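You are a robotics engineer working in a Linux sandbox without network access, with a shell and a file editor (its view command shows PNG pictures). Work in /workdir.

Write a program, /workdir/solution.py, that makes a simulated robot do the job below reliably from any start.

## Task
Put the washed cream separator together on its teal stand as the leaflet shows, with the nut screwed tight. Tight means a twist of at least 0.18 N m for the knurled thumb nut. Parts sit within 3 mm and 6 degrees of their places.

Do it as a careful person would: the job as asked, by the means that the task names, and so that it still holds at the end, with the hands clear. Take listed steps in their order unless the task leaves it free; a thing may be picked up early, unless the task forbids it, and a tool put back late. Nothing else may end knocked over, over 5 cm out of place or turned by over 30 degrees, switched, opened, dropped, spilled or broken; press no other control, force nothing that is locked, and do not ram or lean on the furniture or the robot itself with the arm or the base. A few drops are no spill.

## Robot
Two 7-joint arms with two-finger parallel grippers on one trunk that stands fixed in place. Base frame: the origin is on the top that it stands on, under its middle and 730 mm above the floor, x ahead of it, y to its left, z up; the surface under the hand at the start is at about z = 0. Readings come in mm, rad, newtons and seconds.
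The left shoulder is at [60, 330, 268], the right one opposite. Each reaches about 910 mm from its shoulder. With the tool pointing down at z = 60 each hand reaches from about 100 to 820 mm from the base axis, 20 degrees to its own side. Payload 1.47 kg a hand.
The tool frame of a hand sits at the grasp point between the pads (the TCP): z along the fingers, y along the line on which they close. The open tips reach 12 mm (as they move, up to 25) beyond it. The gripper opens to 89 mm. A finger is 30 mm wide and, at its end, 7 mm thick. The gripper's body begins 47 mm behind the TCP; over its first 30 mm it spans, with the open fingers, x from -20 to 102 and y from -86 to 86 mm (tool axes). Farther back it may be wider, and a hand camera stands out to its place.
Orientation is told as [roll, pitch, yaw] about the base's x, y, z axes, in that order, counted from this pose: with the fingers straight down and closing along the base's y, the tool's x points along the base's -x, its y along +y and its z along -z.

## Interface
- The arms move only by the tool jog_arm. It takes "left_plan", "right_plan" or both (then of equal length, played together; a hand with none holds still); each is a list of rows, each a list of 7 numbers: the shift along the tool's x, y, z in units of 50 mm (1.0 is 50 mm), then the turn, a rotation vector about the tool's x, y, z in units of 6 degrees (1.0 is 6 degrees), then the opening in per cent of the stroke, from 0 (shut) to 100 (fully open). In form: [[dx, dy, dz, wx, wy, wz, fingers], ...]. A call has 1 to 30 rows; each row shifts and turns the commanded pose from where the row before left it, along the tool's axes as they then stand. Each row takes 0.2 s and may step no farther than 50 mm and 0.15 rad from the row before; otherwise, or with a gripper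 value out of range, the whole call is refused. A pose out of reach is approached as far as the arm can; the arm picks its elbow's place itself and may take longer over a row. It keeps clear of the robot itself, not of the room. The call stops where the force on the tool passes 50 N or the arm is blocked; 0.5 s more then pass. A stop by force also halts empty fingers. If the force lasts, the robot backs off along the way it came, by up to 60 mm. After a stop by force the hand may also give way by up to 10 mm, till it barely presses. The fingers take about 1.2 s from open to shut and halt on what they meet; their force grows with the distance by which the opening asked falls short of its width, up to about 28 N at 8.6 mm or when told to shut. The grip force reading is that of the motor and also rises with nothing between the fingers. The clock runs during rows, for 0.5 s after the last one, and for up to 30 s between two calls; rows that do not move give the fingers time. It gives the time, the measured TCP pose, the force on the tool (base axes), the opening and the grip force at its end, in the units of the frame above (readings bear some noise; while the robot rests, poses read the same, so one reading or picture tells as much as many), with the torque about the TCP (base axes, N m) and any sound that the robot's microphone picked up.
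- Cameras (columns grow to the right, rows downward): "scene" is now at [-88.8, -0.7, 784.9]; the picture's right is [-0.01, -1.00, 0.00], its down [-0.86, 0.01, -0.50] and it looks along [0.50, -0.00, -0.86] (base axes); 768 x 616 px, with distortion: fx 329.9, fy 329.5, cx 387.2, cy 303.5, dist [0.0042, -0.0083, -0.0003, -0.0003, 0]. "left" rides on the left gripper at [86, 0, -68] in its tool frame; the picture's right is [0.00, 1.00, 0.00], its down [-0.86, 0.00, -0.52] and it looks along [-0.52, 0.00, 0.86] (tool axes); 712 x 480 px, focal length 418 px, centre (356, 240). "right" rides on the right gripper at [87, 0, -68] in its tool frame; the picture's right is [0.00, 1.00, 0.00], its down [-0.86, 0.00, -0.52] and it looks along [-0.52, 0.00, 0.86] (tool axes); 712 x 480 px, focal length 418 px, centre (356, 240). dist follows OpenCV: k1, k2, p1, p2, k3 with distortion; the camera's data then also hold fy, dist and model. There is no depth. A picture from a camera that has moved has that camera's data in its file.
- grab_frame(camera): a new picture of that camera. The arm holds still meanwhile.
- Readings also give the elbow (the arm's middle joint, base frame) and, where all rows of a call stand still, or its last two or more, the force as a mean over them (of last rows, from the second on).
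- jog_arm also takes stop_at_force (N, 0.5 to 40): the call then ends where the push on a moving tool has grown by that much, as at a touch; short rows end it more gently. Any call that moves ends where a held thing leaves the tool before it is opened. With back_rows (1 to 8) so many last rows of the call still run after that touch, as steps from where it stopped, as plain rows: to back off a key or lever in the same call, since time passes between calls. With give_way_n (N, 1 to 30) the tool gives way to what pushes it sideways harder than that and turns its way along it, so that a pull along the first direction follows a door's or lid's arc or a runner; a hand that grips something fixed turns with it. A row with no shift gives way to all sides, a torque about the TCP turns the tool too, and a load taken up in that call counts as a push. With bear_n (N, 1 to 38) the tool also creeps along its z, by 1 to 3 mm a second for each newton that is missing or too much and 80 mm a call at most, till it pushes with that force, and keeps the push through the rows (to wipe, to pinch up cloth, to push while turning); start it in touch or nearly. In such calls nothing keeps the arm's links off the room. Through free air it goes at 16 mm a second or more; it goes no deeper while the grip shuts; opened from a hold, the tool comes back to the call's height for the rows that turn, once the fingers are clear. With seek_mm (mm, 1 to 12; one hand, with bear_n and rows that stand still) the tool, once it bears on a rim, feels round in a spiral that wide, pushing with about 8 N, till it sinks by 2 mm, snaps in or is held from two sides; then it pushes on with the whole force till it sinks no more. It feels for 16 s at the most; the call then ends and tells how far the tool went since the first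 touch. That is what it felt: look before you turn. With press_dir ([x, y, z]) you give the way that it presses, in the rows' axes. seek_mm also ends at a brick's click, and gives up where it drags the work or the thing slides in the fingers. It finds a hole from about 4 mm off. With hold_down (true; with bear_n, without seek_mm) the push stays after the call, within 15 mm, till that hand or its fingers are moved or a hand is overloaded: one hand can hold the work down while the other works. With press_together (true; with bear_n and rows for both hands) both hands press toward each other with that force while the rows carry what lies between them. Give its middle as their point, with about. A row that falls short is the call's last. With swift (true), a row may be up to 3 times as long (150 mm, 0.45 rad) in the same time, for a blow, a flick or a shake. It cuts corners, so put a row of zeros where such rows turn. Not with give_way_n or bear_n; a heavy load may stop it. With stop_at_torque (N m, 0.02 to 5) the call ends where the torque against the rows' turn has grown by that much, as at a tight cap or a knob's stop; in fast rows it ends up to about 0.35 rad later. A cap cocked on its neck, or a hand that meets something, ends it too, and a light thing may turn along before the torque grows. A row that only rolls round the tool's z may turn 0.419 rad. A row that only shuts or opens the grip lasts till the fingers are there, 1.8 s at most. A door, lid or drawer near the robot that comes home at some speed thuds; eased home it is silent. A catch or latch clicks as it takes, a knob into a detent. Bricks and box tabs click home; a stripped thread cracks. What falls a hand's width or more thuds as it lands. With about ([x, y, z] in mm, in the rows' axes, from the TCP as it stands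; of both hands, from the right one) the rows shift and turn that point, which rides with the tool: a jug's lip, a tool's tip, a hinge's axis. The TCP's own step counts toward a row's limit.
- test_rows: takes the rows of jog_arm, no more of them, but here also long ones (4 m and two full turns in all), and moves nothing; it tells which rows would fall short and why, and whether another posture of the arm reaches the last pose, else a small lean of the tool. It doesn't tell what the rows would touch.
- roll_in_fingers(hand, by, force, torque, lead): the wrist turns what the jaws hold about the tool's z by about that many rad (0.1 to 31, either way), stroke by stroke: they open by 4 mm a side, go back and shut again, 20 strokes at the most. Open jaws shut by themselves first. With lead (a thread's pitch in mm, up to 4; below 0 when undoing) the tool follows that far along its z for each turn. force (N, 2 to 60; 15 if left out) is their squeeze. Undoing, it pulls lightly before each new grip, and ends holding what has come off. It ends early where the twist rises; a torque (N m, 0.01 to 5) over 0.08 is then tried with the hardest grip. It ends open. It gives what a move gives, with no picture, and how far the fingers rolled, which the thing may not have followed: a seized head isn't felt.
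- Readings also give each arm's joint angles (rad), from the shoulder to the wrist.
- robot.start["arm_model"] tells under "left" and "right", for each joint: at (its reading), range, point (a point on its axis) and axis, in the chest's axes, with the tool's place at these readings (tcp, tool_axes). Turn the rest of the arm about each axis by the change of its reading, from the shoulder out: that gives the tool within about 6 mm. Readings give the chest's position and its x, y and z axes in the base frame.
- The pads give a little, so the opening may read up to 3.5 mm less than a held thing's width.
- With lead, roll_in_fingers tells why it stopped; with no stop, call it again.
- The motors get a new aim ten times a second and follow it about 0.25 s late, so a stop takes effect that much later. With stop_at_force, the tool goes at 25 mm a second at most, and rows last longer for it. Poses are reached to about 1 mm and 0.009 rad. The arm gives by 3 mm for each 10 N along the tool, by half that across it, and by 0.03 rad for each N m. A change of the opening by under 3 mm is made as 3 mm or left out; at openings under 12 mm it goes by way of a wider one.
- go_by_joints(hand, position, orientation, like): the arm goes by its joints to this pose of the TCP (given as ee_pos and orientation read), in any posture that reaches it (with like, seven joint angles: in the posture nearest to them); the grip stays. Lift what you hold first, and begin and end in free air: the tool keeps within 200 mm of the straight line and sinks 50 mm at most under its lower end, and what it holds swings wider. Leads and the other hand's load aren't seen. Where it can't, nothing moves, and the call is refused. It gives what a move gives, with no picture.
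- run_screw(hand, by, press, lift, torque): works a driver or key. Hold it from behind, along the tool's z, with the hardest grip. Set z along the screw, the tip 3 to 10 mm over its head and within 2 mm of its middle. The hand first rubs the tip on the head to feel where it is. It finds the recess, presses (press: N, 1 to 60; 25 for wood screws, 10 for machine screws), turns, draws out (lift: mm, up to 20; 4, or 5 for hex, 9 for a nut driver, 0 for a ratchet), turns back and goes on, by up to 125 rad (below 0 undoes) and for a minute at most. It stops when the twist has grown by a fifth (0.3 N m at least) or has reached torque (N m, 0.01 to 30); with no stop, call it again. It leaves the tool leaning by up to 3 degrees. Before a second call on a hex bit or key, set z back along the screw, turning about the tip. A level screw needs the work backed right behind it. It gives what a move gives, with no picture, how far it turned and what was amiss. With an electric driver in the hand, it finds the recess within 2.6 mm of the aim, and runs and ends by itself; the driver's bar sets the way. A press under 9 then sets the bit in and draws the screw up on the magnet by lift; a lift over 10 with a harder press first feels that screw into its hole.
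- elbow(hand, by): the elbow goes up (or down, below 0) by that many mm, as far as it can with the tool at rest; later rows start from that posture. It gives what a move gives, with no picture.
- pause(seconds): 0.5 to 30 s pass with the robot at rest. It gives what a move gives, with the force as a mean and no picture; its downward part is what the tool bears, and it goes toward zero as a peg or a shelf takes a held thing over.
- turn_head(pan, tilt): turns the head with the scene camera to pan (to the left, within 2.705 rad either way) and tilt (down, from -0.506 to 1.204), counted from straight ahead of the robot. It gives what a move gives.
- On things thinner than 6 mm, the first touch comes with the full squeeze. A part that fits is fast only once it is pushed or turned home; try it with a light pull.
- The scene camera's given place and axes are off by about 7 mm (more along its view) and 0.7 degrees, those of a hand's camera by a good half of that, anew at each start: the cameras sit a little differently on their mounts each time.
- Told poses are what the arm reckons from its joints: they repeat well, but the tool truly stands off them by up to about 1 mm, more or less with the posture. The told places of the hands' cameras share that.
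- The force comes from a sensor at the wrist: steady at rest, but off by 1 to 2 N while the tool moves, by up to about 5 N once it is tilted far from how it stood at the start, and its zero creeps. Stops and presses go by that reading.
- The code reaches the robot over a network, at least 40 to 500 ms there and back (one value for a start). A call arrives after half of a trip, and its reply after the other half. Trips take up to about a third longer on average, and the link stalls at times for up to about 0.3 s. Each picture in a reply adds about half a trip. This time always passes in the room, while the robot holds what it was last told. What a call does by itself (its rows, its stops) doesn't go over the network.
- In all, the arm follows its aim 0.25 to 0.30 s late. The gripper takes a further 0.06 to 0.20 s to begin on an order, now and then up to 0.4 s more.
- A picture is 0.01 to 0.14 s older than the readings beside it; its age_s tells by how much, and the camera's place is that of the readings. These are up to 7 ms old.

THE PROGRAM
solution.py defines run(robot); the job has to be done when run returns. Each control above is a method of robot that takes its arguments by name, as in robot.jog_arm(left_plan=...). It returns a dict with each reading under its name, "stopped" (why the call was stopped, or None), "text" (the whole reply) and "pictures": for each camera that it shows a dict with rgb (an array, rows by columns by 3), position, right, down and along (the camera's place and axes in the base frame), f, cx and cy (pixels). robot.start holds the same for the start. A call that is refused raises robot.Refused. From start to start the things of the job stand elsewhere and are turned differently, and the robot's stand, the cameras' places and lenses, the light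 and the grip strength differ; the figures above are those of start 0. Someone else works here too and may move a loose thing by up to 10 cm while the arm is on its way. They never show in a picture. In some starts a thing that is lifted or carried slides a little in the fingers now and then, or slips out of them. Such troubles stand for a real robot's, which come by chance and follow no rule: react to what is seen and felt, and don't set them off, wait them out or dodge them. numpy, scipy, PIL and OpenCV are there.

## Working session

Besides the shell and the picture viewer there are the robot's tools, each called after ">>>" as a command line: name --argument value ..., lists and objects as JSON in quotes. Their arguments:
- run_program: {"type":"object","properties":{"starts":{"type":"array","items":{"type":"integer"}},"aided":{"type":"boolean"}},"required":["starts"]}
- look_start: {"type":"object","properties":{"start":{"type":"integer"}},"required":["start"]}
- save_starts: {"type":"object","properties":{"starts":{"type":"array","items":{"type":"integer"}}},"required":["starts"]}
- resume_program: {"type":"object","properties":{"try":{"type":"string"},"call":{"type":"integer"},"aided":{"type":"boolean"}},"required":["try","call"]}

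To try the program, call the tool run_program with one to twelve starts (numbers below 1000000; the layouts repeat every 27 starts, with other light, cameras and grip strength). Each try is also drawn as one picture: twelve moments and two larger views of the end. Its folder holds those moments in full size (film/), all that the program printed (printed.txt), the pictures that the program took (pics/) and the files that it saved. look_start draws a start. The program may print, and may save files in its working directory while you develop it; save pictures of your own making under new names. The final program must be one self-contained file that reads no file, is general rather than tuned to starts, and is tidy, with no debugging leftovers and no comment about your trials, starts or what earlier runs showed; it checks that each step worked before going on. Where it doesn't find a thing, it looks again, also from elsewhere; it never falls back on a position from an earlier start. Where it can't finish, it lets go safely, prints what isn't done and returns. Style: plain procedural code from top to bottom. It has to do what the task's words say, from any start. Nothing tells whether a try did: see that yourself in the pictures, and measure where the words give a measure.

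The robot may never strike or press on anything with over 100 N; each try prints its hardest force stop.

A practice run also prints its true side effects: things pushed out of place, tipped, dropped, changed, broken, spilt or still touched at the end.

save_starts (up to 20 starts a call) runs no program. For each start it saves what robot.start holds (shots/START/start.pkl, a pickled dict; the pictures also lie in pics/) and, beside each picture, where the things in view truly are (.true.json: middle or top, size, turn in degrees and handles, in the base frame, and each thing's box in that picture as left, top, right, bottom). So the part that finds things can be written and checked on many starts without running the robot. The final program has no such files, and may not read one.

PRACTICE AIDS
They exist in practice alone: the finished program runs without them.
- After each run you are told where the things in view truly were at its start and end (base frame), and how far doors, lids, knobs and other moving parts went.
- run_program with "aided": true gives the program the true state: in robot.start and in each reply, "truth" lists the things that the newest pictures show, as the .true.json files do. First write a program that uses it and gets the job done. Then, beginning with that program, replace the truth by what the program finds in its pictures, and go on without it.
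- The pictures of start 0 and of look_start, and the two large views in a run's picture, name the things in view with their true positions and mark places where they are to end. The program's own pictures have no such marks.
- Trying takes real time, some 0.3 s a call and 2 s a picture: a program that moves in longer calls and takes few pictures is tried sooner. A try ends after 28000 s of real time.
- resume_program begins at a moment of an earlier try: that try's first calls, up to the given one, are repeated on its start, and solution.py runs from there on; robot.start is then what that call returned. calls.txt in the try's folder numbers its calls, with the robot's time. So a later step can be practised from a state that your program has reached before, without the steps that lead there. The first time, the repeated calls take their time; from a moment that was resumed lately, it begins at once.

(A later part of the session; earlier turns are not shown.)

```bash
cd /workdir && ls src dev && wc -l src/* && cat dev/build.sh && cat src/z_dev.py 2>/dev/null || cat dev/z_dev.py
```

```text
dev:
a.png
arm.py
b.png
build.sh
c.png
cal005.pkl
e.py
ed.py
fall.py
final_045.py
geo.py
insp.py
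last.sh
layouts.py
leaf.pkl
leaf.py
lib0.py
lib1.py
lp.py
m0.png
m1.png
m2.png
measure.py
mont.py
names.py
o.png
src_bak1
src_bak2
src_bak3
src_bak4
sum.py
t.py
t1.py
tapstat.py
tri.py
v.py
x_spout.py
x_tap.py

src:
a_head.py
b_geometry.py
c_vision.py
d_motion.py
e_find.py
f_steps.py
z_dev.py
   94 src/a_head.py
   71 src/b_geometry.py
  263 src/c_vision.py
  123 src/d_motion.py
  308 src/e_find.py
  393 src/f_steps.py
   76 src/z_dev.py
 1328 total
#!/bin/bash
# build.sh [dev|final] ; build.sh resume RUN CALL [nsteps] ; extra python via $X
cd /workdir; cat src/[a-y]_*.py > solution.py
[ "$1" = final ] && exit
cat src/z_dev.py >> solution.py
[ "$1" = resume ] && echo "_RESUME=($3,'$(base64 -w0 runs/$2/state_$3.pkl)',${4:-0})" >> solution.py
echo "$X" >> solution.py
python -c "import ast;ast.parse(open('/workdir/solution.py').read())"


# ================= DEV ONLY
import pickle as _pk, time as _tm, traceback as _tb, base64 as _b64
_NAMES={'seal':'seal','distributor':'distrib','disc':'cone disc','parting disc':'parting','hood':'hood','nut':'nut','skim pan':'skim','cream pan':'cream pan','float chamber':'chamber','float':'milk float','tank':'milk tank','tap':'stopper'}
_D={'t0':_tm.time(),'n':0,'pics':[],'lv':0}
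def _f(x):
    if isinstance(x,tuple) and len(x)==2 and isinstance(x[1],np.ndarray) and x[1].shape==(3,3):
        t=tilt_of(x);return f"<{x[0][0]:.1f} {x[0][1]:.1f} {x[0][2]:.1f} t{min(t,180-t):.1f} y{bearing(x[1][:,0]*(1 if t<90 else -1)):.1f}>"
    if isinstance(x,dict):return 'V'
    if isinstance(x,np.ndarray):return str(x.round(2).tolist()) if x.size<8 else 'A'
    if isinstance(x,(list,tuple)):return '['+' '.join(_f(y) for y in x[:9])+']'
    if isinstance(x,(float,np.floating)):return f'{x:.2f}'
    return str(x)
def _log(k,*a):open('log.txt','a').write(f"{k} {_D['n']} "+' '.join(_f(x) for x in a)+'\n')
_command=command
def command(name,**kw):
    _D['n']+=1
    try:r=_command(name,**kw)
    except state['robot'].Refused as e:_log('!','REFUSED',name,str(e)[:150],kw.get('position'));raise
    ex=[l[:260] for l in r['text'].split('\n') if l and not l.startswith(('left_','right_','chest','head','clock','left joints','right joints','stops so'))]
    ex=[e.replace('the force on the tool changed by as much as was asked','TOUCH').split('; the commanded')[0] for e in ex]
    h=kw.get('hand') or kw.get('camera') or ('left' if 'left_plan' in kw else 'right')
    if name=='grab_frame':
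        T=r.get('truth',[]);nm=state['steps'][0][0] if state['steps'] else 'tap'
        _D['pics'].append(dict(n=_D['n'],cam=h,w=opening(h) if h!='scene' else 0,tool=tool_pose(h) if h!='scene' else None,truth=T,stack=list(state['stack']),name=nm,stand=state.get('stand'),mount={k:v.copy() for k,v in state['mount'].items()},by=[f.name for f in _tb.extract_stack() if f.name!='g'][-3]))
        _pk.dump(_D['pics'],open('pics.pkl','wb'))
        if h!='scene' and T:
            t=sorted([t for t in T if _NAMES[nm] in t['name']],key=lambda t:np.linalg.norm(tool_pose(h)[0]-t['centre']))[:1]+[t for t in T if 'stand' in t['name']]
            _log('=',*[f"{x['name'].split()[-1]} {[int(c) for c in x['centre']]} z{[int(c) for c in x['foot_top_z']]} t{x.get('tilt')} y{x['yaw']:.0f}" for x in t])
    elif name!='turn_head':
        odd=[e for e in ex if 'TOUCH' not in e and name!='roll_in_fingers']
        _log('!' if odd else 't' if ex else 'm',name[:4],tool_pose(h),'w',opening(h),r[h+'_grasp_force'],'F',np.array(r[h+'_ft_force']),*[k for k in kw if k in('bear_n','seek_mm')],*ex)
    return r
def _wrap(n,k,show):
    fn=globals().get(n)
    if fn is None:return
    def g(*a,**kw):
        if n=='fit_part':
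            _log('#',*a[1:],'clock',state['readings']['clock'],'wall',round(_tm.time()-_D['t0']),'cpu',round(_tm.process_time()));_pk.dump({k:v for k,v in state.items() if k not in('robot','readings')},open(f"state_{_D['n']}.pkl",'wb'))
        r=fn(*a,**kw);_log(k,n,*show(a,r));return r
    globals()[n]=g
_wrap('calibrate','*',lambda a,r:(state['mount'][a[0]],state['stand']))
for _n in('read_switch','spot_stand'):_wrap(_n,'*',lambda a,r:(state['stand'],))
_wrap('update_stand','s',lambda a,r:(r,state['stand'],likeness(a[0],state['stack'],state['stand'])[0]))
_wrap('identify','v',lambda a,r:[f'{n[:5]}:{max(likeness(v,waiting_model(n),p)[0] for v in a[0]):.2f}@{p[0][0]:.0f},{p[0][1]:.0f},{p[0][2]:.0f}' for (n,p) in r])
_wrap('fitted_freely','f',lambda a,r:r)
for _n in('find_fallen','choose_side_grip','choose_landing'):_wrap(_n,'x',lambda a,r:(r,))
for _n in('close_look','take_hold','unpeg_seal','bring_over'):_wrap(_n,'*',lambda a,r:(r,))
_wrap('measure_hold','*',lambda a,r:(r,r and likeness(a[0],model_of(a[2]),chained(tool_pose(a[1]),r))[0]))
_wrap('inspect','*',lambda a,r:(r and chained(inverse(seat_pose(*a[1:])),r),_D.get('check')))
_wrap('sits_right','x',lambda a,r:(r,bearing(chained(inverse(seat_pose(*a[:2])),a[2])[1][:,0])) if a[0] in POINTERS else (r,))
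_wrap('stand_tap_up','x',lambda a,r:())
for _n in('reseat','put_back'):_wrap(_n,'!',lambda a,r:())
_wrap('fit_part','d',lambda a,r:())
def _keep(n):
    fn=globals()[n]
    def g(*a,**kw):
        r=fn(*a,**kw)
        if _tb.extract_stack()[-2].name=='inspect':_D['check']=r[0]
        return r
    globals()[n]=g
_keep('plainest');_keep('best_match')
_run=run
def run(robot):
    if 'arm_model' in robot.start and not _RESUME:_run(robot)
    else:
        state.update(_pk.loads(_b64.b64decode(_RESUME[1])));state.update(robot=robot,readings=dict(robot.start));_D['n']=_RESUME[0]
        state['aim']={h:tool_pose(h) for h in('left','right')}
        if 'pegs' not in state:
            S=state['stand'][0],turn(_YAW*UP);state['pegs']=[('peg',(placed(S,np.array([-149,-151,14])),np.eye(3)))]+[('pin',(placed(S,np.array([-149-88*i,-151+105*j,17.8])),np.eye(3))) for i,j in((2,0),(3,0),(0,1),(1,1),(2,1),(0,2),(1,2),(2,2),(3,2))]
        if _RESUME[2]:state['steps']=state['steps'][:_RESUME[2]]
        try:assemble()
        except LookupError as e:print(e)
    _log('#','END','left',len(state['steps']),'clock',state['readings']['clock'],'wall',round(_tm.time()-_D['t0']),'cpu',round(_tm.process_time()))
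_RESUME=None
```

```bash
cd /workdir && cat src/f_steps.py
```

```text
# ---------------------------------------------------------------- taking parts

def holds(hand):
    return state["fingers"][hand] == 0 and abs(opening(hand) - state["width"]) < 4


def check_hold(hand, name):
    if not holds(hand):
        raise RuntimeError(f"the {name} is not in the fingers")


def close_on(hand, name, pose, grip, width, wide):
    """Takes the open fingers to a grip and closes them. Gives the part's pose in the tool's frame."""
    state["width"] = width
    set_fingers(hand, wide)
    if abs(wrist_twist(hand, grip) - wrist_twist(hand, state["aim"][hand])) > 40:
        travel(hand, backed(grip, 60), stack_top() + 45)
    glide(hand, backed(grip, 60), step=20)
    tips_open, tips_shut = [placed(grip, hand_points(gap))[:, 2].min() - min(pose[0][2], BOARD)
                            for gap in (wide, width)]
    if tips_shut < 1:
        grip = raised(grip, -tips_shut)
        feel(hand, raised(grip, 4))
        feel(hand, raised(grip, -6), step=1, force=2)
        glide(hand, raised(state["aim"][hand], tips_open - tips_shut - 0.5))
    elif not feel(hand, grip):
        glide(hand, backed(state["aim"][hand], 1.5))
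    if np.linalg.norm(tool_pose(hand)[0] - grip[0]) > 4:
        raise RuntimeError(f"the fingers met something on the way to the {name}")
    set_fingers(hand, 0)
    check_hold(hand, name)
    hold = chained(inverse(tool_pose(hand)), pose)
    hold[0][1] = chained(inverse(grip), pose)[0][1]
    return hold


def take_hold(hand, name, pose):
    return close_on(hand, name, pose, choose_grip(hand, name, pose), PARTS[name]["width"], PARTS[name]["wide"])


def lift(hand, name, way):
    spot, axes = state["taken at"] = state["aim"][hand]
    glide(hand, (spot + way, axes), step=6)
    check_hold(hand, name)


def let_go(hand, name):
    set_fingers(hand, max(opening(hand), PARTS[name]["width"]) + (5 if name == "float" else 9))
    glide(hand, raised(state["aim"][hand], 25), step=8)


def unpeg_seal(hand, pose):
    """Lifts the seal off its peg with a touch of both fingers and lays it on the board. Gives its pose there."""
    crosses = [(pose[0], turn(angle * UP)) for angle in range(0, 90, 2)]
    cross = best_match([look(hand)], [("cross", 0)], crosses, among=[("peg", 0), ("seal", 0)])[1]
    ring = 30 * toward(np.arange(0, 360, 20)) + at_height(pose[0], BOARD)
    yaw = max(bearing(cross[1][:, 0]) + np.arange(45, 360, 90),
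              key=lambda way: min(clearance(ring + 65 * toward(way)), 5)
              - 0.05 * apart(pose[0] + 65 * toward(way), shoulder(hand)))
    axes = pointing_along(hand, pose[0], yaw)
    way = [(at_height(pose[0] + out * toward(yaw), level), axes)
           for out, level in ((0, 35), (0, 47), (32, 50), (65, 48), (65, 35))]
    set_fingers(hand, 68)
    travel(hand, raised(way[0], 60), 130)
    if not feel(hand, way[0]):
        raise RuntimeError("the fingers met something on the way to the seal")
    for width in np.arange(57.7, 55.5, -0.4):
        set_fingers(hand, 63)
        set_fingers(hand, width)
        if state["readings"][hand + "_grasp_force"] > 1:
            break
    glide(hand, *way[1:])
    set_fingers(hand, 68)
    glide(hand, raised(way[-1], 75))
    view = look(hand)
    score, flat = best_match([view], [("seal", 0)], [(at_height(way[-1][0], BOARD), np.eye(3))], grid(1, 25, 25, 0))
    if score < 0.5:
        raise RuntimeError("the seal did not land flat on the board")
    return refined([view], [("seal", 0)], flat, LEVEL)


def set_upright(hand, name, pose):
    """Lifts a part that lies on its side, turns it most of the way up and lets it settle on a free spot."""
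    grip, width = choose_side_grip(hand, name, pose)
    landing, spot = choose_landing(hand, name, close_on(hand, name, pose, grip, width, width + 8))
    lift(hand, name, 45 * UP)
    travel(hand, raised(landing, 50), stack_top() + 80)
    check_hold(hand, name)
    feel(hand, raised(landing, -8), step=2, force=2)
    set_fingers(hand, width + 14)
    glide(hand, raised(state["aim"][hand], 70), step=8)
    state["seen"].append((name, (spot, np.eye(3))))


def take_up(hand, name, pose):
    """Lifts a waiting part. Gives its pose in the tool's frame."""
    if pose[0][2] > BOARD + 5 and tilt_of(pose) < 1:
        state["pegs"].append(("peg" if name == "seal" else "pin", pose))
        if name == "seal":
            pose = unpeg_seal(hand, pose)
    elif name == "disc":
        raise RuntimeError("the disc is off its peg and lies too flat to be gripped")
    hold = take_hold(hand, name, pose)
    lift(hand, name, 32 * pose[1][:, 2])
    return hold


def put_back(hand, name):
    """Frees the hand. A part that is still in it goes back to where it was taken."""
    if holds(hand):
        travel(hand, raised(state["taken at"], 45), stack_top() + PARTS[name]["high"] + 45)
        feel(hand, state["taken at"])
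    let_go(hand, name)


# ---------------------------------------------------------------- putting parts on

def measure_hold(view, hand, name, hold):
    """The pose of the held part in the tool's frame; it may have swung or slid between the pads."""
    tool, body = tool_pose(hand), [(name, 0)]
    pads, gripped = backed(tool, 7 - finger_reach(opening(hand))), chained(tool, hold)
    angles = np.arange(-12, 12, 0.3) if name == "tap" else np.arange(-21, 22, 1.5)
    swings = [nudged(gripped, (0, 0, 0, 0, angle, 0), pads) for angle in angles]
    if name == "tap":
        pose = best_match([view], [("tip", 0)], swings, grid(0.5, 0, 1, 0) @ tool[1].T, among=body)[1]
        return chained(inverse(tool), refined([view], body, pose, (0, 0.3, 0, 0.5, 2, 0), pivot=pads))
    slid = best_match([view], body, swings, (grid(0.8, 8, 0, 4.8) + 4.8 * UP) @ tool[1].T)[1]
    spread, widths = ((1, 1, 0.5, 1, 1, 0), (16, 12, 8)) if name == "tank" else ((0.5, 0.3, 0.2, 0.3, 0.6, 0), ())
    poses = [refined([view], body, guess, spread, widths=(*widths, 6, 4, 3, 2), pivot=pads)
             for guess in (gripped, slid)]
    return chained(inverse(tool), with_bearing(view, name, plainest(view, body, poses, 0.08)[1]))


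def tank_socket(view):
    """The seat of the tap in the tank, as the tank stands in this view."""
    tank = best_match([view], state["stack"][-1:], [state["stand"]], grid(1, 6, 6, 0))[1]
    spot, axes = seat_pose("tap", dict(STEPS)["tap"])
    return at_height(refined([view], state["stack"][-1:], tank, LEVEL)[0], spot[2]), axes


def bring_over(hand, name, height, hold):
    """Carries a part to just over its place and lines it up. Gives the tool pose that would seat it."""
    rise = 36 if name == "tap" else stack_top() - BOARD - height + 12
    seated = chained(seat_pose(name, height), inverse(hold))
    travel(hand, raised(seated, rise), stack_top() + 25 + seated[0][2] - BOARD - height)
    check_hold(hand, name)
    view = look(hand)
    hold = measure_hold(view, hand, name, hold)
    view = covered(view, placed(chained(tool_pose(hand), hold), 1.05 * rims([(name, 0)])))
    update_stand(view, 8, SLACK[hand])
    seated = chained(tank_socket(view) if name == "tap" else seat_pose(name, height), inverse(hold))
    glide(hand, raised(seated, rise - 4))
    return seated


def lower(hand, name, height, seated):
    """Lowers a part till it bears, feeling for the way in if it catches. Tells whether it got down.

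    A disc slides down the last bit by itself.
    """
    stop = max(109 - height, 9) if name == "disc" else 2.5
    if not feel(hand, raised(seated, stop), step=3) and tool_pose(hand)[0][2] > seated[0][2] + stop + 3:
        glide(hand, *[state["aim"][hand]] * 3, bear_n=4, seek_mm=3)
        state["aim"][hand] = tool_pose(hand)
        seated = at_height(tool_pose(hand)[0], seated[0][2]), seated[1]
        feel(hand, raised(seated, stop), step=3)
    if tool_pose(hand)[0][2] > seated[0][2] + stop + 6:
        return False
    return name == "disc" or not feel(hand, raised(seated, -6), step=1, force=2)


def put_on(hand, name, height, hold):
    down = lower(hand, name, height, bring_over(hand, name, height, hold)) or not holds(hand)
    if down:
        let_go(hand, name)
    return down


def put_seal_on(hand, name, height, hold):
    """Threads the seal over the spindle aslant, so that the held side lands first, beside the step."""
    side = easy_yaw(hand, state["stand"][0]) - 80
    axes = leaning(side, 28) @ pointing_down(side + 90)
    offset = (height + 1) * UP + 27.8 * toward(side) - axes @ (hold[0][0], -2.4, 24)
    travel(hand, raised((state["stand"][0] + offset, axes), 105), stack_top() + 70)
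    check_hold(hand, name)
    if not update_stand(look(hand), 8, slack=2):
        return False
    seated = state["stand"][0] + offset, axes
    feel(hand, raised(seated, 10), force=2)
    if feel(hand, raised(seated, -4), step=1.5, force=2) or tool_pose(hand)[0][2] > seated[0][2] + 10:
        return False
    glide(hand, raised(state["aim"][hand], 1.5))
    set_fingers(hand, 15)
    glide(hand, backed(state["aim"][hand], 30), step=6)
    return True


def screw_nut_on(hand, name, height, hold):
    """Starts the nut on its thread in one grip and tries it with a pull, then runs it down and tightens it."""
    yaw = easy_yaw(hand, state["stand"][0]) + 155
    seated = chained(seat_pose(name, height), inverse(hold))
    seated = bring_over(hand, name, height, nudged(hold, (0, 0, 0, 0, 0, bearing(-seated[1][:, 0]) - yaw)))
    if feel(hand, raised(seated, 6), step=1.5):
        return False
    for _ in range(2):
        command("jog_arm", **{hand + "_plan": [[0, 0, 0, 0, 0, 1.25, 0]] * 21}, bear_n=5)
    state["aim"][hand] = tool_pose(hand)
    if feel(hand, raised(tool_pose(hand), 5), step=1, force=2.5):
        return False
    for _ in range(10):
        reply = command("roll_in_fingers", hand=hand, by=12, force=30, torque=0.25, lead=2)
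        state["aim"][hand], state["fingers"][hand] = tool_pose(hand), opening(hand) / 0.889
        if "torque asked" in reply["text"]:
            let_go(hand, name)
            return True
    raise LookupError("the nut did not get tight")


# ---------------------------------------------------------------- checking and correcting

def look_at_seat(hand, name, height):
    """Takes a picture of a part's place on the stand, from a side that shows its spout or handle."""
    seat, top = seat_pose(name, height), stack_top(state["steps"][0])
    twist, easy = wrist_twist(hand, state["aim"][hand]), easy_yaw(hand, seat[0])
    if name in POINTERS:
        twist = min(wrapped(bearing(seat[1][:, 0]) - easy + np.array((-75, 75) if name == "tap" else (150, 210))),
                    key=abs)
    spot, axes = over_stand(hand, top - stack_top() + 45, easy + twist)
    travel(hand, (spot + 45 * axes[:, 0], axes), top + 45)
    set_fingers(hand, 89)
    return look(hand)


def inspect(hand, name, height):
    """Looks at a part on the stand. Gives its pose, or None if it is not there."""
    view = look_at_seat(hand, name, height)
    body, below = [(name, 0)], [(shape, foot - height) for shape, foot in state["stack"]]
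    if name == "tap":
        socket = tank_socket(view)
        leanings = [nudged(socket, (0, 0, 0, *angles)) for angles in product((-1.5, 0, 1.5), range(8), (-9, 0, 9))]
        score, pose = best_match([view], model_of(name), leanings, grid(0.5, 1.5, 1.5, 0), among=below)
        pose = refined([view], model_of(name), pose, (1, 1, 0.5, 2, 3, 3), among=below)
        pose = placed(socket, np.array([1, 0, 17])) - 17 * pose[1][:, 2], pose[1]
    else:
        update_stand(view, 5, SLACK[hand], among=[(name, height)])
        seat = seat_pose(name, height)
        down = best_match([view], body, [seat], grid(1, 6, 6, 0), among=below)[1]
        caught = best_match([view], body, [raised(seat, 12)], grid(1, 5, 5, 10), among=below)[1]
        poses = [refined([view], body, down, LEVEL, among=below),
                 refined([view], body, caught, (1, 1, 1, 3, 3, 0), among=below)]
        score, pose = plainest(view, body, poses, 0.1 if hand == "left" else 0.25, below)
        pose = with_bearing(view, name, pose)
    return pose if score > 0.35 else None


def is_tipped_tap(name, pose):
    return name == "tap" and tilt_of(pose) > 2.7


def sits_right(name, height, pose):
    offset = chained(inverse(seat_pose(name, height)), pose)
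    angle = np.degrees(Rotation.from_matrix(offset[1]).magnitude())
    play = 1.8 if PARTS[name]["hand"] == "left" and name != "tap" else 3.5
    return np.linalg.norm(offset[0]) < play and angle < 4 and not is_tipped_tap(name, pose)


def stand_tap_up(hand, pose):
    """Rights a tap that its handle has tipped in the wide socket.

    The fingertips lever it the other way, which slides its foot toward the handle, and then ease it back.
    """
    way = bearing(pose[1][:, 0])
    axes = pointing_along(hand, pose[0], way)
    clear, levered, upright = [(at_height(placed(pose, 17 * UP) + out * toward(way), pose[0][2] + 103), axes)
                               for out in (64, 40.3, 53)]
    travel(hand, raised(clear, 30), clear[0][2] + 30)
    set_fingers(hand, 2)
    if feel(hand, clear):
        feel(hand, levered, step=1.2, force=2)
        glide(hand, upright, step=0.5)
    glide(hand, clear, raised(clear, 30), step=6)


def true_spout(hand, name, height):
    """Checks that a pan has not turned under the parts above it. If it has, closing fingers sweep its spout back."""
    seat = seat_pose(name, height)
    spot = placed(seat, np.add(BOXES[POINTERS[name][0]][0][0], (20, 0, 27)))
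    tool = spot, pointing_along(hand, spot, bearing(-seat[1][:, 0]))
    for _ in range(4):
        if sits_right(name, height, with_bearing(look_at_seat(hand, name, height), name, seat)):
            return
        set_fingers(hand, 70)
        travel(hand, raised(tool, 75), stack_top(state["steps"][0]) + 45)
        if feel(hand, tool):
            for width in range(46, 21, -4):
                set_fingers(hand, width)
        set_fingers(hand, 70)
    raise LookupError(f"the {name} has turned out of its place")


def reseat(hand, name, height, pose):
    """Grips a part that sits badly, eases it up, straightens it and lowers it again."""
    if name in ("seal", "nut"):
        raise LookupError(f"the {name} does not sit right")
    seated = chained(seat_pose(name, height), inverse(take_hold(hand, name, pose)))
    feel(hand, (at_height(seated[0], max(tool_pose(hand)[0][2], seated[0][2]) + 3), seated[1]), step=1, force=5)
    lower(hand, name, height, seated)
    let_go(hand, name)


# ---------------------------------------------------------------- the job

def install(hand, name, height):
    """Fetches a part and puts it on, looking at the stand anew whenever it does not go on.

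    A missing part may have slipped into its place; a disc there can't be told from the one below.
    """
    pose = locate(hand, name)
    if not pose:
        if name != "disc" and inspect(hand, name, height):
            return
        raise LookupError(f"the {name} was not found")
    if name in LYING and tilt_of(pose) > 50:
        set_upright(hand, name, pose)
        raise RuntimeError(f"the {name} lay on its side and had to be set up first")
    hold = take_up(hand, name, pose)
    put = {"seal": put_seal_on, "nut": screw_nut_on}.get(name, put_on)
    for _ in range(3):
        if put(hand, name, height, hold):
            return
        spot, axes = over_stand(hand, PARTS[name]["high"] + 70)
        travel(hand, (spot + 80 * axes[:, 0], axes), spot[2])
        watch_stand(hand, slack=3)
    raise RuntimeError(f"the {name} did not go on")


def fit_part(hand, name, height):
    """Does one step of the leaflet, and goes on with it till the part is seen to sit right."""
    pose = None
    for _ in range(7):
        try:
            if not pose:
                install(hand, name, height)
            elif is_tipped_tap(name, pose):
                stand_tap_up(hand, pose)
            else:
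                reseat(hand, name, height, pose)
        except RuntimeError as mishap:
            print(f"Trying again: {mishap}.")
            put_back(hand, name)
            if not pose:
                continue
        if name == "float chamber":
            for pan in ("skim pan", "cream pan"):
                true_spout(hand, pan, dict(STEPS)[pan])
        pose = inspect(hand, name, height)
        if pose and sits_right(name, height, pose):
            return
    raise LookupError(f"the {name} could not be made to sit right")


def assemble():
    while state["steps"]:
        name, height = state["steps"][0]
        hand = PARTS[name]["hand"]
        if not state["mount"][hand].any():
            park("left")
            park("right")
            if hand == "right":
                spot_stand()
            calibrate(hand)
            if hand == "left":
                read_switch(hand)
        fit_part(hand, name, height)
        state["stack"].append(state["steps"].pop(0))


def run(robot):
    state.update(robot=robot, readings=dict(robot.start), arms=robot.start["arm_model"], seen=[], pegs=[],
                 stack=list(STAND), steps=list(STEPS), fingers={"left": 100, "right": 100},
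                 mount={camera: np.zeros(6) for camera in ("left", "right", "scene")})
    state["aim"] = {hand: tool_pose(hand) for hand in ("left", "right")}
    try:
        assemble()
        print("The separator is together and the nut is tight.")
    except (LookupError, robot.Refused) as trouble:
        names = [name for name, _ in state["steps"]]
        print(f"Stopped: {trouble}. Not done: {', '.join(names)}.")
        put_back(PARTS[names[0]]["hand"], names[0])
    for hand in ("left", "right"):
        park(hand)
```

```bash
cd /workdir && cat src/a_head.py src/b_geometry.py src/d_motion.py
```

```text
"""Puts the cream separator together on its stand, in the order of the leaflet.

Lengths are in mm and angles in degrees. A pose is a position and a matrix of axes; the pose of a
part is that of the middle of its foot. A model is a list of (shape, height of its foot).
"""
from itertools import combinations, permutations, product

import cv2
import numpy as np
from scipy.optimize import least_squares
from scipy.spatial.transform import Rotation

UP = np.array([0.0, 0.0, 1.0])
FINGERS_DOWN = np.diag([-1.0, 1.0, -1.0])
TABLE, BOARD = 0.0, 12.0
LEVEL = (1.5, 1.5, 0, 0, 0, 0)

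# Round shapes: half of the cross-section, as (radius, height).
PROFILES = {
    "stand": [(68, 2), (58, 65), (51.2, 71.6)],
    "collar": [(51.2, 71.6), (51.2, 89.7), (46.8, 89.2), (46.8, 71.4)],
    "spindle": [(32, 79), (32.2, 87.7), (23, 88), (23.1, 90.8), (5.9, 90.8), (5.9, 157), (5.2, 167), (0, 167)],
    "seal": [(29.5, 0), (29.5, 3), (25.3, 3), (25.3, 0)],
    "peg": [(23, -14), (23, 4.5), (0, 4.5)],
    "pin": [(12, -18), (12, 18), (0, 18)],
    "distributor": [(25, 0), (25, 3.2), (11.7, 13.2), (9.5, 15), (9.5, 45.5), (6.6, 46.4), (6.6, 0), (25, 0)],
    "disc": [(26, 0), (13.4, 13.3), (10.1, 13.3)],
    "parting disc": [(26, 0), (13.5, 13.6), (13.3, 27.2), (10.1, 28.3), (10.1, 12.7)],
    "hood": [(30.6, 0), (30.5, 36.1), (17.2, 49.8), (17.3, 65.2), (6.5, 65.2), (6.5, 57)],
    "nut": [(15, 0), (15, 12), (5.8, 12), (5.8, 0)],
    "skim pan": [(51.1, 6), (51.1, 57.8), (46.8, 57.2), (46.8, 33), (20.7, 58)],
    "cream pan": [(51.1, 6), (51.1, 35.8), (46.8, 35.2), (46.8, 8), (20.6, 25.6)],
    "float chamber": [(51.1, 6), (51.1, 39.9), (46.8, 39.2), (46.8, 9), (3.7, 9)],
    "float": [(28, 2), (27.8, 14), (26, 16), (0, 16)],
    "tank": [(51, 6), (69.7, 27.5), (74.8, 81.2), (69.7, 81.2), (66.5, 30), (46.5, 9), (11, 9), (11, 28.1),
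             (6.6, 26.8), (6.8, 8.8)],
    "tap": [(5.4, 0), (5.8, 81)],
    "tip": [(5.3, 0), (5.5, 4)],
    "holder": [(13, 0), (13, 23.7), (7.3, 23.7)],
}
# Square shapes: the middle, the half sizes and the pitch of each box.
BOXES = {
    "switch": [((0, -63.3, 30), (12.3, 2.2, 7), 0)],
    "rocker": [((-4.6, -68.2, 31), (4.2, 1.5, 4.5), 0)],
    "cross": [((0, 0, -7), (33, 3, 7), 0), ((0, 0, -7), (3, 33, 7), 0)],
    "skim spout": [((81, 0, 30), (30, 9, 1), 7), *[((81, side, 35), (30, 0.9, 6), 7) for side in (-9.8, 9.8)]],
    "cream spout": [((81, 0, 8), (30, 9, 1), 7), *[((81, side, 13), (30, 0.9, 6), 7) for side in (-9.8, 9.8)]],
    "handle": [((12.5, 0, 87), (20.6, 4.6, 6.6), 0)],
}
# Hues, as the shares of red, green and blue.
RED, BRASS, WOOD = (0.57, 0.24, 0.19), (0.51, 0.37, 0.12), (0.45, 0.335, 0.215)
TEAL, BLUE, YELLOW = (0.2, 0.4, 0.4), (0.21, 0.33, 0.46), (0.5, 0.39, 0.11)
STEEL, IVORY = (0.343, 0.337, 0.32), (0.36, 0.345, 0.295)
HUES = {"stand": TEAL, "collar": IVORY, "spindle": STEEL, "switch": STEEL, "rocker": RED, "seal": RED, "peg": WOOD,
        "cross": WOOD, "distributor": IVORY, "disc": STEEL, "parting disc": BRASS, "hood": STEEL, "nut": BRASS,
        "skim pan": BLUE, "skim spout": BLUE, "cream pan": YELLOW, "cream spout": YELLOW,
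        "float chamber": IVORY, "float": RED, "tank": IVORY, "tap": RED, "tip": RED, "handle": RED, "holder": WOOD}
STAND = [("stand", 0), ("collar", 0), ("spindle", 0)]
SWITCH = [("switch", 0), ("rocker", 0)]

# The leaflet's steps: each part, and the height of its foot over that of the stand.
STEPS = [("seal", 88), ("distributor", 91), *[("disc", 95.5 + 3 * k) for k in range(8)], ("parting disc", 119.5),
         ("hood", 91), ("nut", 156), ("skim pan", 84), ("cream pan", 136), ("float chamber", 166),
         ("float", 175), ("tank", 200), ("tap", 209)]
# What sticks out from a part, and its bearing in the leaflet, where the stand's switch is at -90.
POINTERS = {"skim pan": ("skim spout", 215), "cream pan": ("cream spout", -20), "tap": ("handle", 0)}
# For each part: the hand, the height at which it waits, and its grip: how far from the axis, how high,
# the width there, and the opening with which the fingers come.
PARTS = {
    "seal": dict(hand="right", rest=26, out=25, high=7, width=9, wide=20),
    "distributor": dict(hand="right", rest=BOARD, out=0, high=33, width=19, wide=40),
    "disc": dict(hand="right", rest=29.8, out=0, high=-1, width=52, wide=66),
    "parting disc": dict(hand="right", rest=30, out=0, high=23, width=26, wide=44),
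    "hood": dict(hand="right", rest=BOARD, out=0, high=59, width=34, wide=52),
    "nut": dict(hand="right", rest=BOARD, out=0, high=10, width=30, wide=48),
    "skim pan": dict(hand="left", rest=BOARD, out=47.7, high=57, width=6, wide=16),
    "cream pan": dict(hand="left", rest=BOARD, out=47.7, high=31, width=6, wide=16),
    "float chamber": dict(hand="left", rest=BOARD, out=47.7, high=33, width=6, wide=18),
    "float": dict(hand="left", rest=BOARD, out=0, high=11, width=56, wide=72),
    "tank": dict(hand="left", rest=BOARD, out=71, high=70, width=7, wide=22),
    "tap": dict(hand="left", rest=BOARD, out=12, high=89, width=10, wide=26),
}
# For the parts that can lie on their sides: the tilts at which they rest there, the tilt from which they
# settle on their feet, and the heights and widths at which they can be gripped from the side.
LYING = {
    "distributor": dict(tilts=[110], settles=40, grips=[(33, 19), (9, 50)]),
    "parting disc": dict(tilts=[116], settles=42, grips=[(32, 26), (9, 52)]),
    "hood": dict(tilts=[90, 115], settles=28, grips=[(24, 61), (10, 61), (68, 34)]),
}
# The bearings from the stand in which each hand looks for parts, round after round.
LOOKOUTS = {"right": [(-55, -25, 15), (-70, -40, -10, 30, 70), (-55, -25, 15)],
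            "left": [(75, 115, 150), (40, 95, 135, 175), (75, 115, 150)]}
# How far the stand must seem to have moved, in one picture of each hand, for that to be believed.
SLACK = {"right": 0, "left": 2}

state = {}


# ---------------------------------------------------------------- geometry

def unit(vectors):
    return vectors / (np.linalg.norm(vectors, axis=-1, keepdims=True) + 1e-12)


def toward(angle):
    """The level direction with this bearing."""
    angle = np.radians(angle)
    return np.stack([np.cos(angle), np.sin(angle), 0 * angle], -1)


def bearing(vector):
    return np.degrees(np.arctan2(vector[1], vector[0]))


def wrapped(angle):
    return (angle + 180) % 360 - 180


def apart(first, second):
    """The level distance between two points."""
    return np.hypot(first[0] - second[0], first[1] - second[1])


def at_height(point, height):
    return np.array([point[0], point[1], height], float)


def turn(vector):
    return cv2.Rodrigues(np.radians(np.array(vector, float)))[0]


def leaning(direction, angle):
    """The turn that tips an upright thing toward a bearing."""
    return turn(angle * toward(direction + 90))


def tilt_of(pose):
    return np.degrees(np.arctan2(np.hypot(*pose[1][:2, 2]), pose[1][2, 2]))


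def pointing_down(yaw):
    return turn(yaw * UP) @ FINGERS_DOWN


def placed(pose, points):
    return pose[0] + points @ pose[1].T


def chained(first, second):
    return placed(first, second[0]), first[1] @ second[1]


def inverse(pose):
    return -pose[0] @ pose[1], pose[1].T


def nudged(pose, change, pivot=None):
    """The pose, shifted along and turned about its own axes, or those of a pivot."""
    pivot = pivot or pose
    return chained(chained(pivot, (np.array(change[:3], float), turn(change[3:]))), chained(inverse(pivot), pose))


def finger_reach(width):
    """How far the fingertips stand beyond the TCP at this opening."""
    return np.sqrt(55 ** 2 - (width / 2 - 9) ** 2) - 30


# ---------------------------------------------------------------- moving

def command(name, **arguments):
    reply = getattr(state["robot"], name)(**arguments)
    state["readings"].update(reply)
    return reply


def tool_pose(hand):
    axes = Rotation.from_euler("xyz", state["readings"][hand + "_orientation"]).as_matrix() @ FINGERS_DOWN
    return np.array(state["readings"][hand + "_ee_pos"], float), axes


def opening(hand):
    return state["readings"][hand + "_gripper_width"]


def shoulder(hand):
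    return np.add(state["arms"][hand]["point"][0], state["readings"]["chest position"])


def easy_yaw(hand, point):
    """The yaw with which the wrist is in the middle of its range over a point."""
    return 180 + bearing(point - shoulder(hand))


def stretch(hand, point):
    """How far the tool has to lean toward the shoulder to reach a point."""
    return np.clip((apart(point, shoulder(hand)) - 660) / 4.4, 0, 36)


def stretched(hand, point, axes):
    return leaning(easy_yaw(hand, point), stretch(hand, point)) @ axes


def pointing_along(hand, point, yaw):
    """Tool axes with this yaw over a point, or with the opposite one if the wrist would be near its stop."""
    return pointing_down(yaw if abs(wrapped(yaw - easy_yaw(hand, point))) < 130 else yaw + 180)


def wrist_twist(hand, pose):
    return wrapped(bearing(-pose[1][:, 0]) - easy_yaw(hand, pose[0]))


def posture(hand, pose):
    """The joint angles that reach a pose with the elbow up, over the line from the shoulder to the wrist."""
    arm = state["arms"][hand]
    usual = np.array([np.radians(bearing(pose[0] - shoulder(hand))) * arm["axis"][0][2], 0, 0, 1.8, 0, 1.2, 0])

    def misses(joints):
        link = np.array(state["readings"]["chest position"], float), np.eye(3)
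        for angle, axis, point in zip(np.degrees(joints - arm["at"]), np.array(arm["axis"]), arm["point"]):
            link = chained(link, (point - turn(angle * axis) @ point, turn(angle * axis)))
        shift, axes = chained(inverse(pose), chained(link, (np.array(arm["tcp"]), np.transpose(arm["tool_axes"]))))
        return np.r_[shift, 200 * Rotation.from_matrix(axes).as_rotvec(), 0.01 * (joints - usual), joints[2]]

    low, high = np.transpose(arm["range"])
    return least_squares(misses, usual, bounds=(low + 0.05, high - 0.05), max_nfev=60).x.tolist()


def glide(hand, *poses, step=45, **options):
    """Moves the tool through the poses in straight lines. Tells whether it got there."""
    rows, start = [], state["aim"][hand]
    for before, after in zip((start, *poses), poses):
        shift, axes = chained(inverse(before), after)
        twist = Rotation.from_matrix(axes).as_rotvec(degrees=True)
        count = int(max(np.linalg.norm(shift) / step, np.linalg.norm(twist) / 8)) + 1
        rows += [np.r_[shift @ turn(twist * k / count) / count / 50, twist / count / 6,
                       state["fingers"][hand]].tolist() for k in range(count)]
    state["aim"][hand] = poses[-1]
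    for first in range(0, len(rows), 30):
        reply = command("jog_arm", **{hand + "_plan": rows[first:first + 30]}, **options)
        if "row's line" in (reply["stopped"] or ""):
            line = unit(poses[-1][0] - start[0])
            state["aim"][hand] = start[0] + line * ((tool_pose(hand)[0] - start[0]) @ line), poses[-1][1]
            return False
        if reply["stopped"] or "out of reach" in reply["text"]:
            state["aim"][hand] = tool_pose(hand)
            return not reply["stopped"] and np.linalg.norm(tool_pose(hand)[0] - poses[-1][0]) < 2
    return True


def feel(hand, pose, step=4, force=3):
    """Moves the tool gently till it touches something. Tells whether it got to the pose."""
    return glide(hand, pose, step=step, stop_at_force=force)


def set_fingers(hand, width):
    state["fingers"][hand] = min(width / 0.889, 100)
    if abs(opening(hand) - width) > 1:
        glide(hand, state["aim"][hand])


def raised(pose, by):
    return pose[0] + by * UP, pose[1]


def backed(pose, by):
    return pose[0] - by * pose[1][:, 2], pose[1]


def travel(hand, pose, height):
    """Takes the tool up to a height, across, and down to the pose."""
    if state["aim"][hand][0][2] < height - 1:
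        glide(hand, raised(state["aim"][hand], height - state["aim"][hand][0][2]))
    here, above = state["aim"][hand], raised(pose, max(height - pose[0][2], 0))
    try:
        reply = command("go_by_joints", hand=hand, position=above[0].tolist(), like=posture(hand, above),
                        orientation=Rotation.from_matrix(above[1] @ FINGERS_DOWN).as_euler("xyz").tolist())
        state["aim"][hand] = tool_pose(hand) if reply["stopped"] else above
    except state["robot"].Refused:
        middle = (here[0] + above[0]) / 2
        yaw = easy_yaw(hand, middle) + (wrist_twist(hand, here) + wrist_twist(hand, above)) / 2
        glide(hand, (middle, pointing_down(yaw)), above, step=30)
    if np.linalg.norm(state["aim"][hand][0] - pose[0]) > 0.1:
        glide(hand, above, pose)


def park(hand):
    spot = at_height(shoulder(hand), 380) + (380, 0, 0)
    travel(hand, (spot, pointing_down(180)), 380)
```

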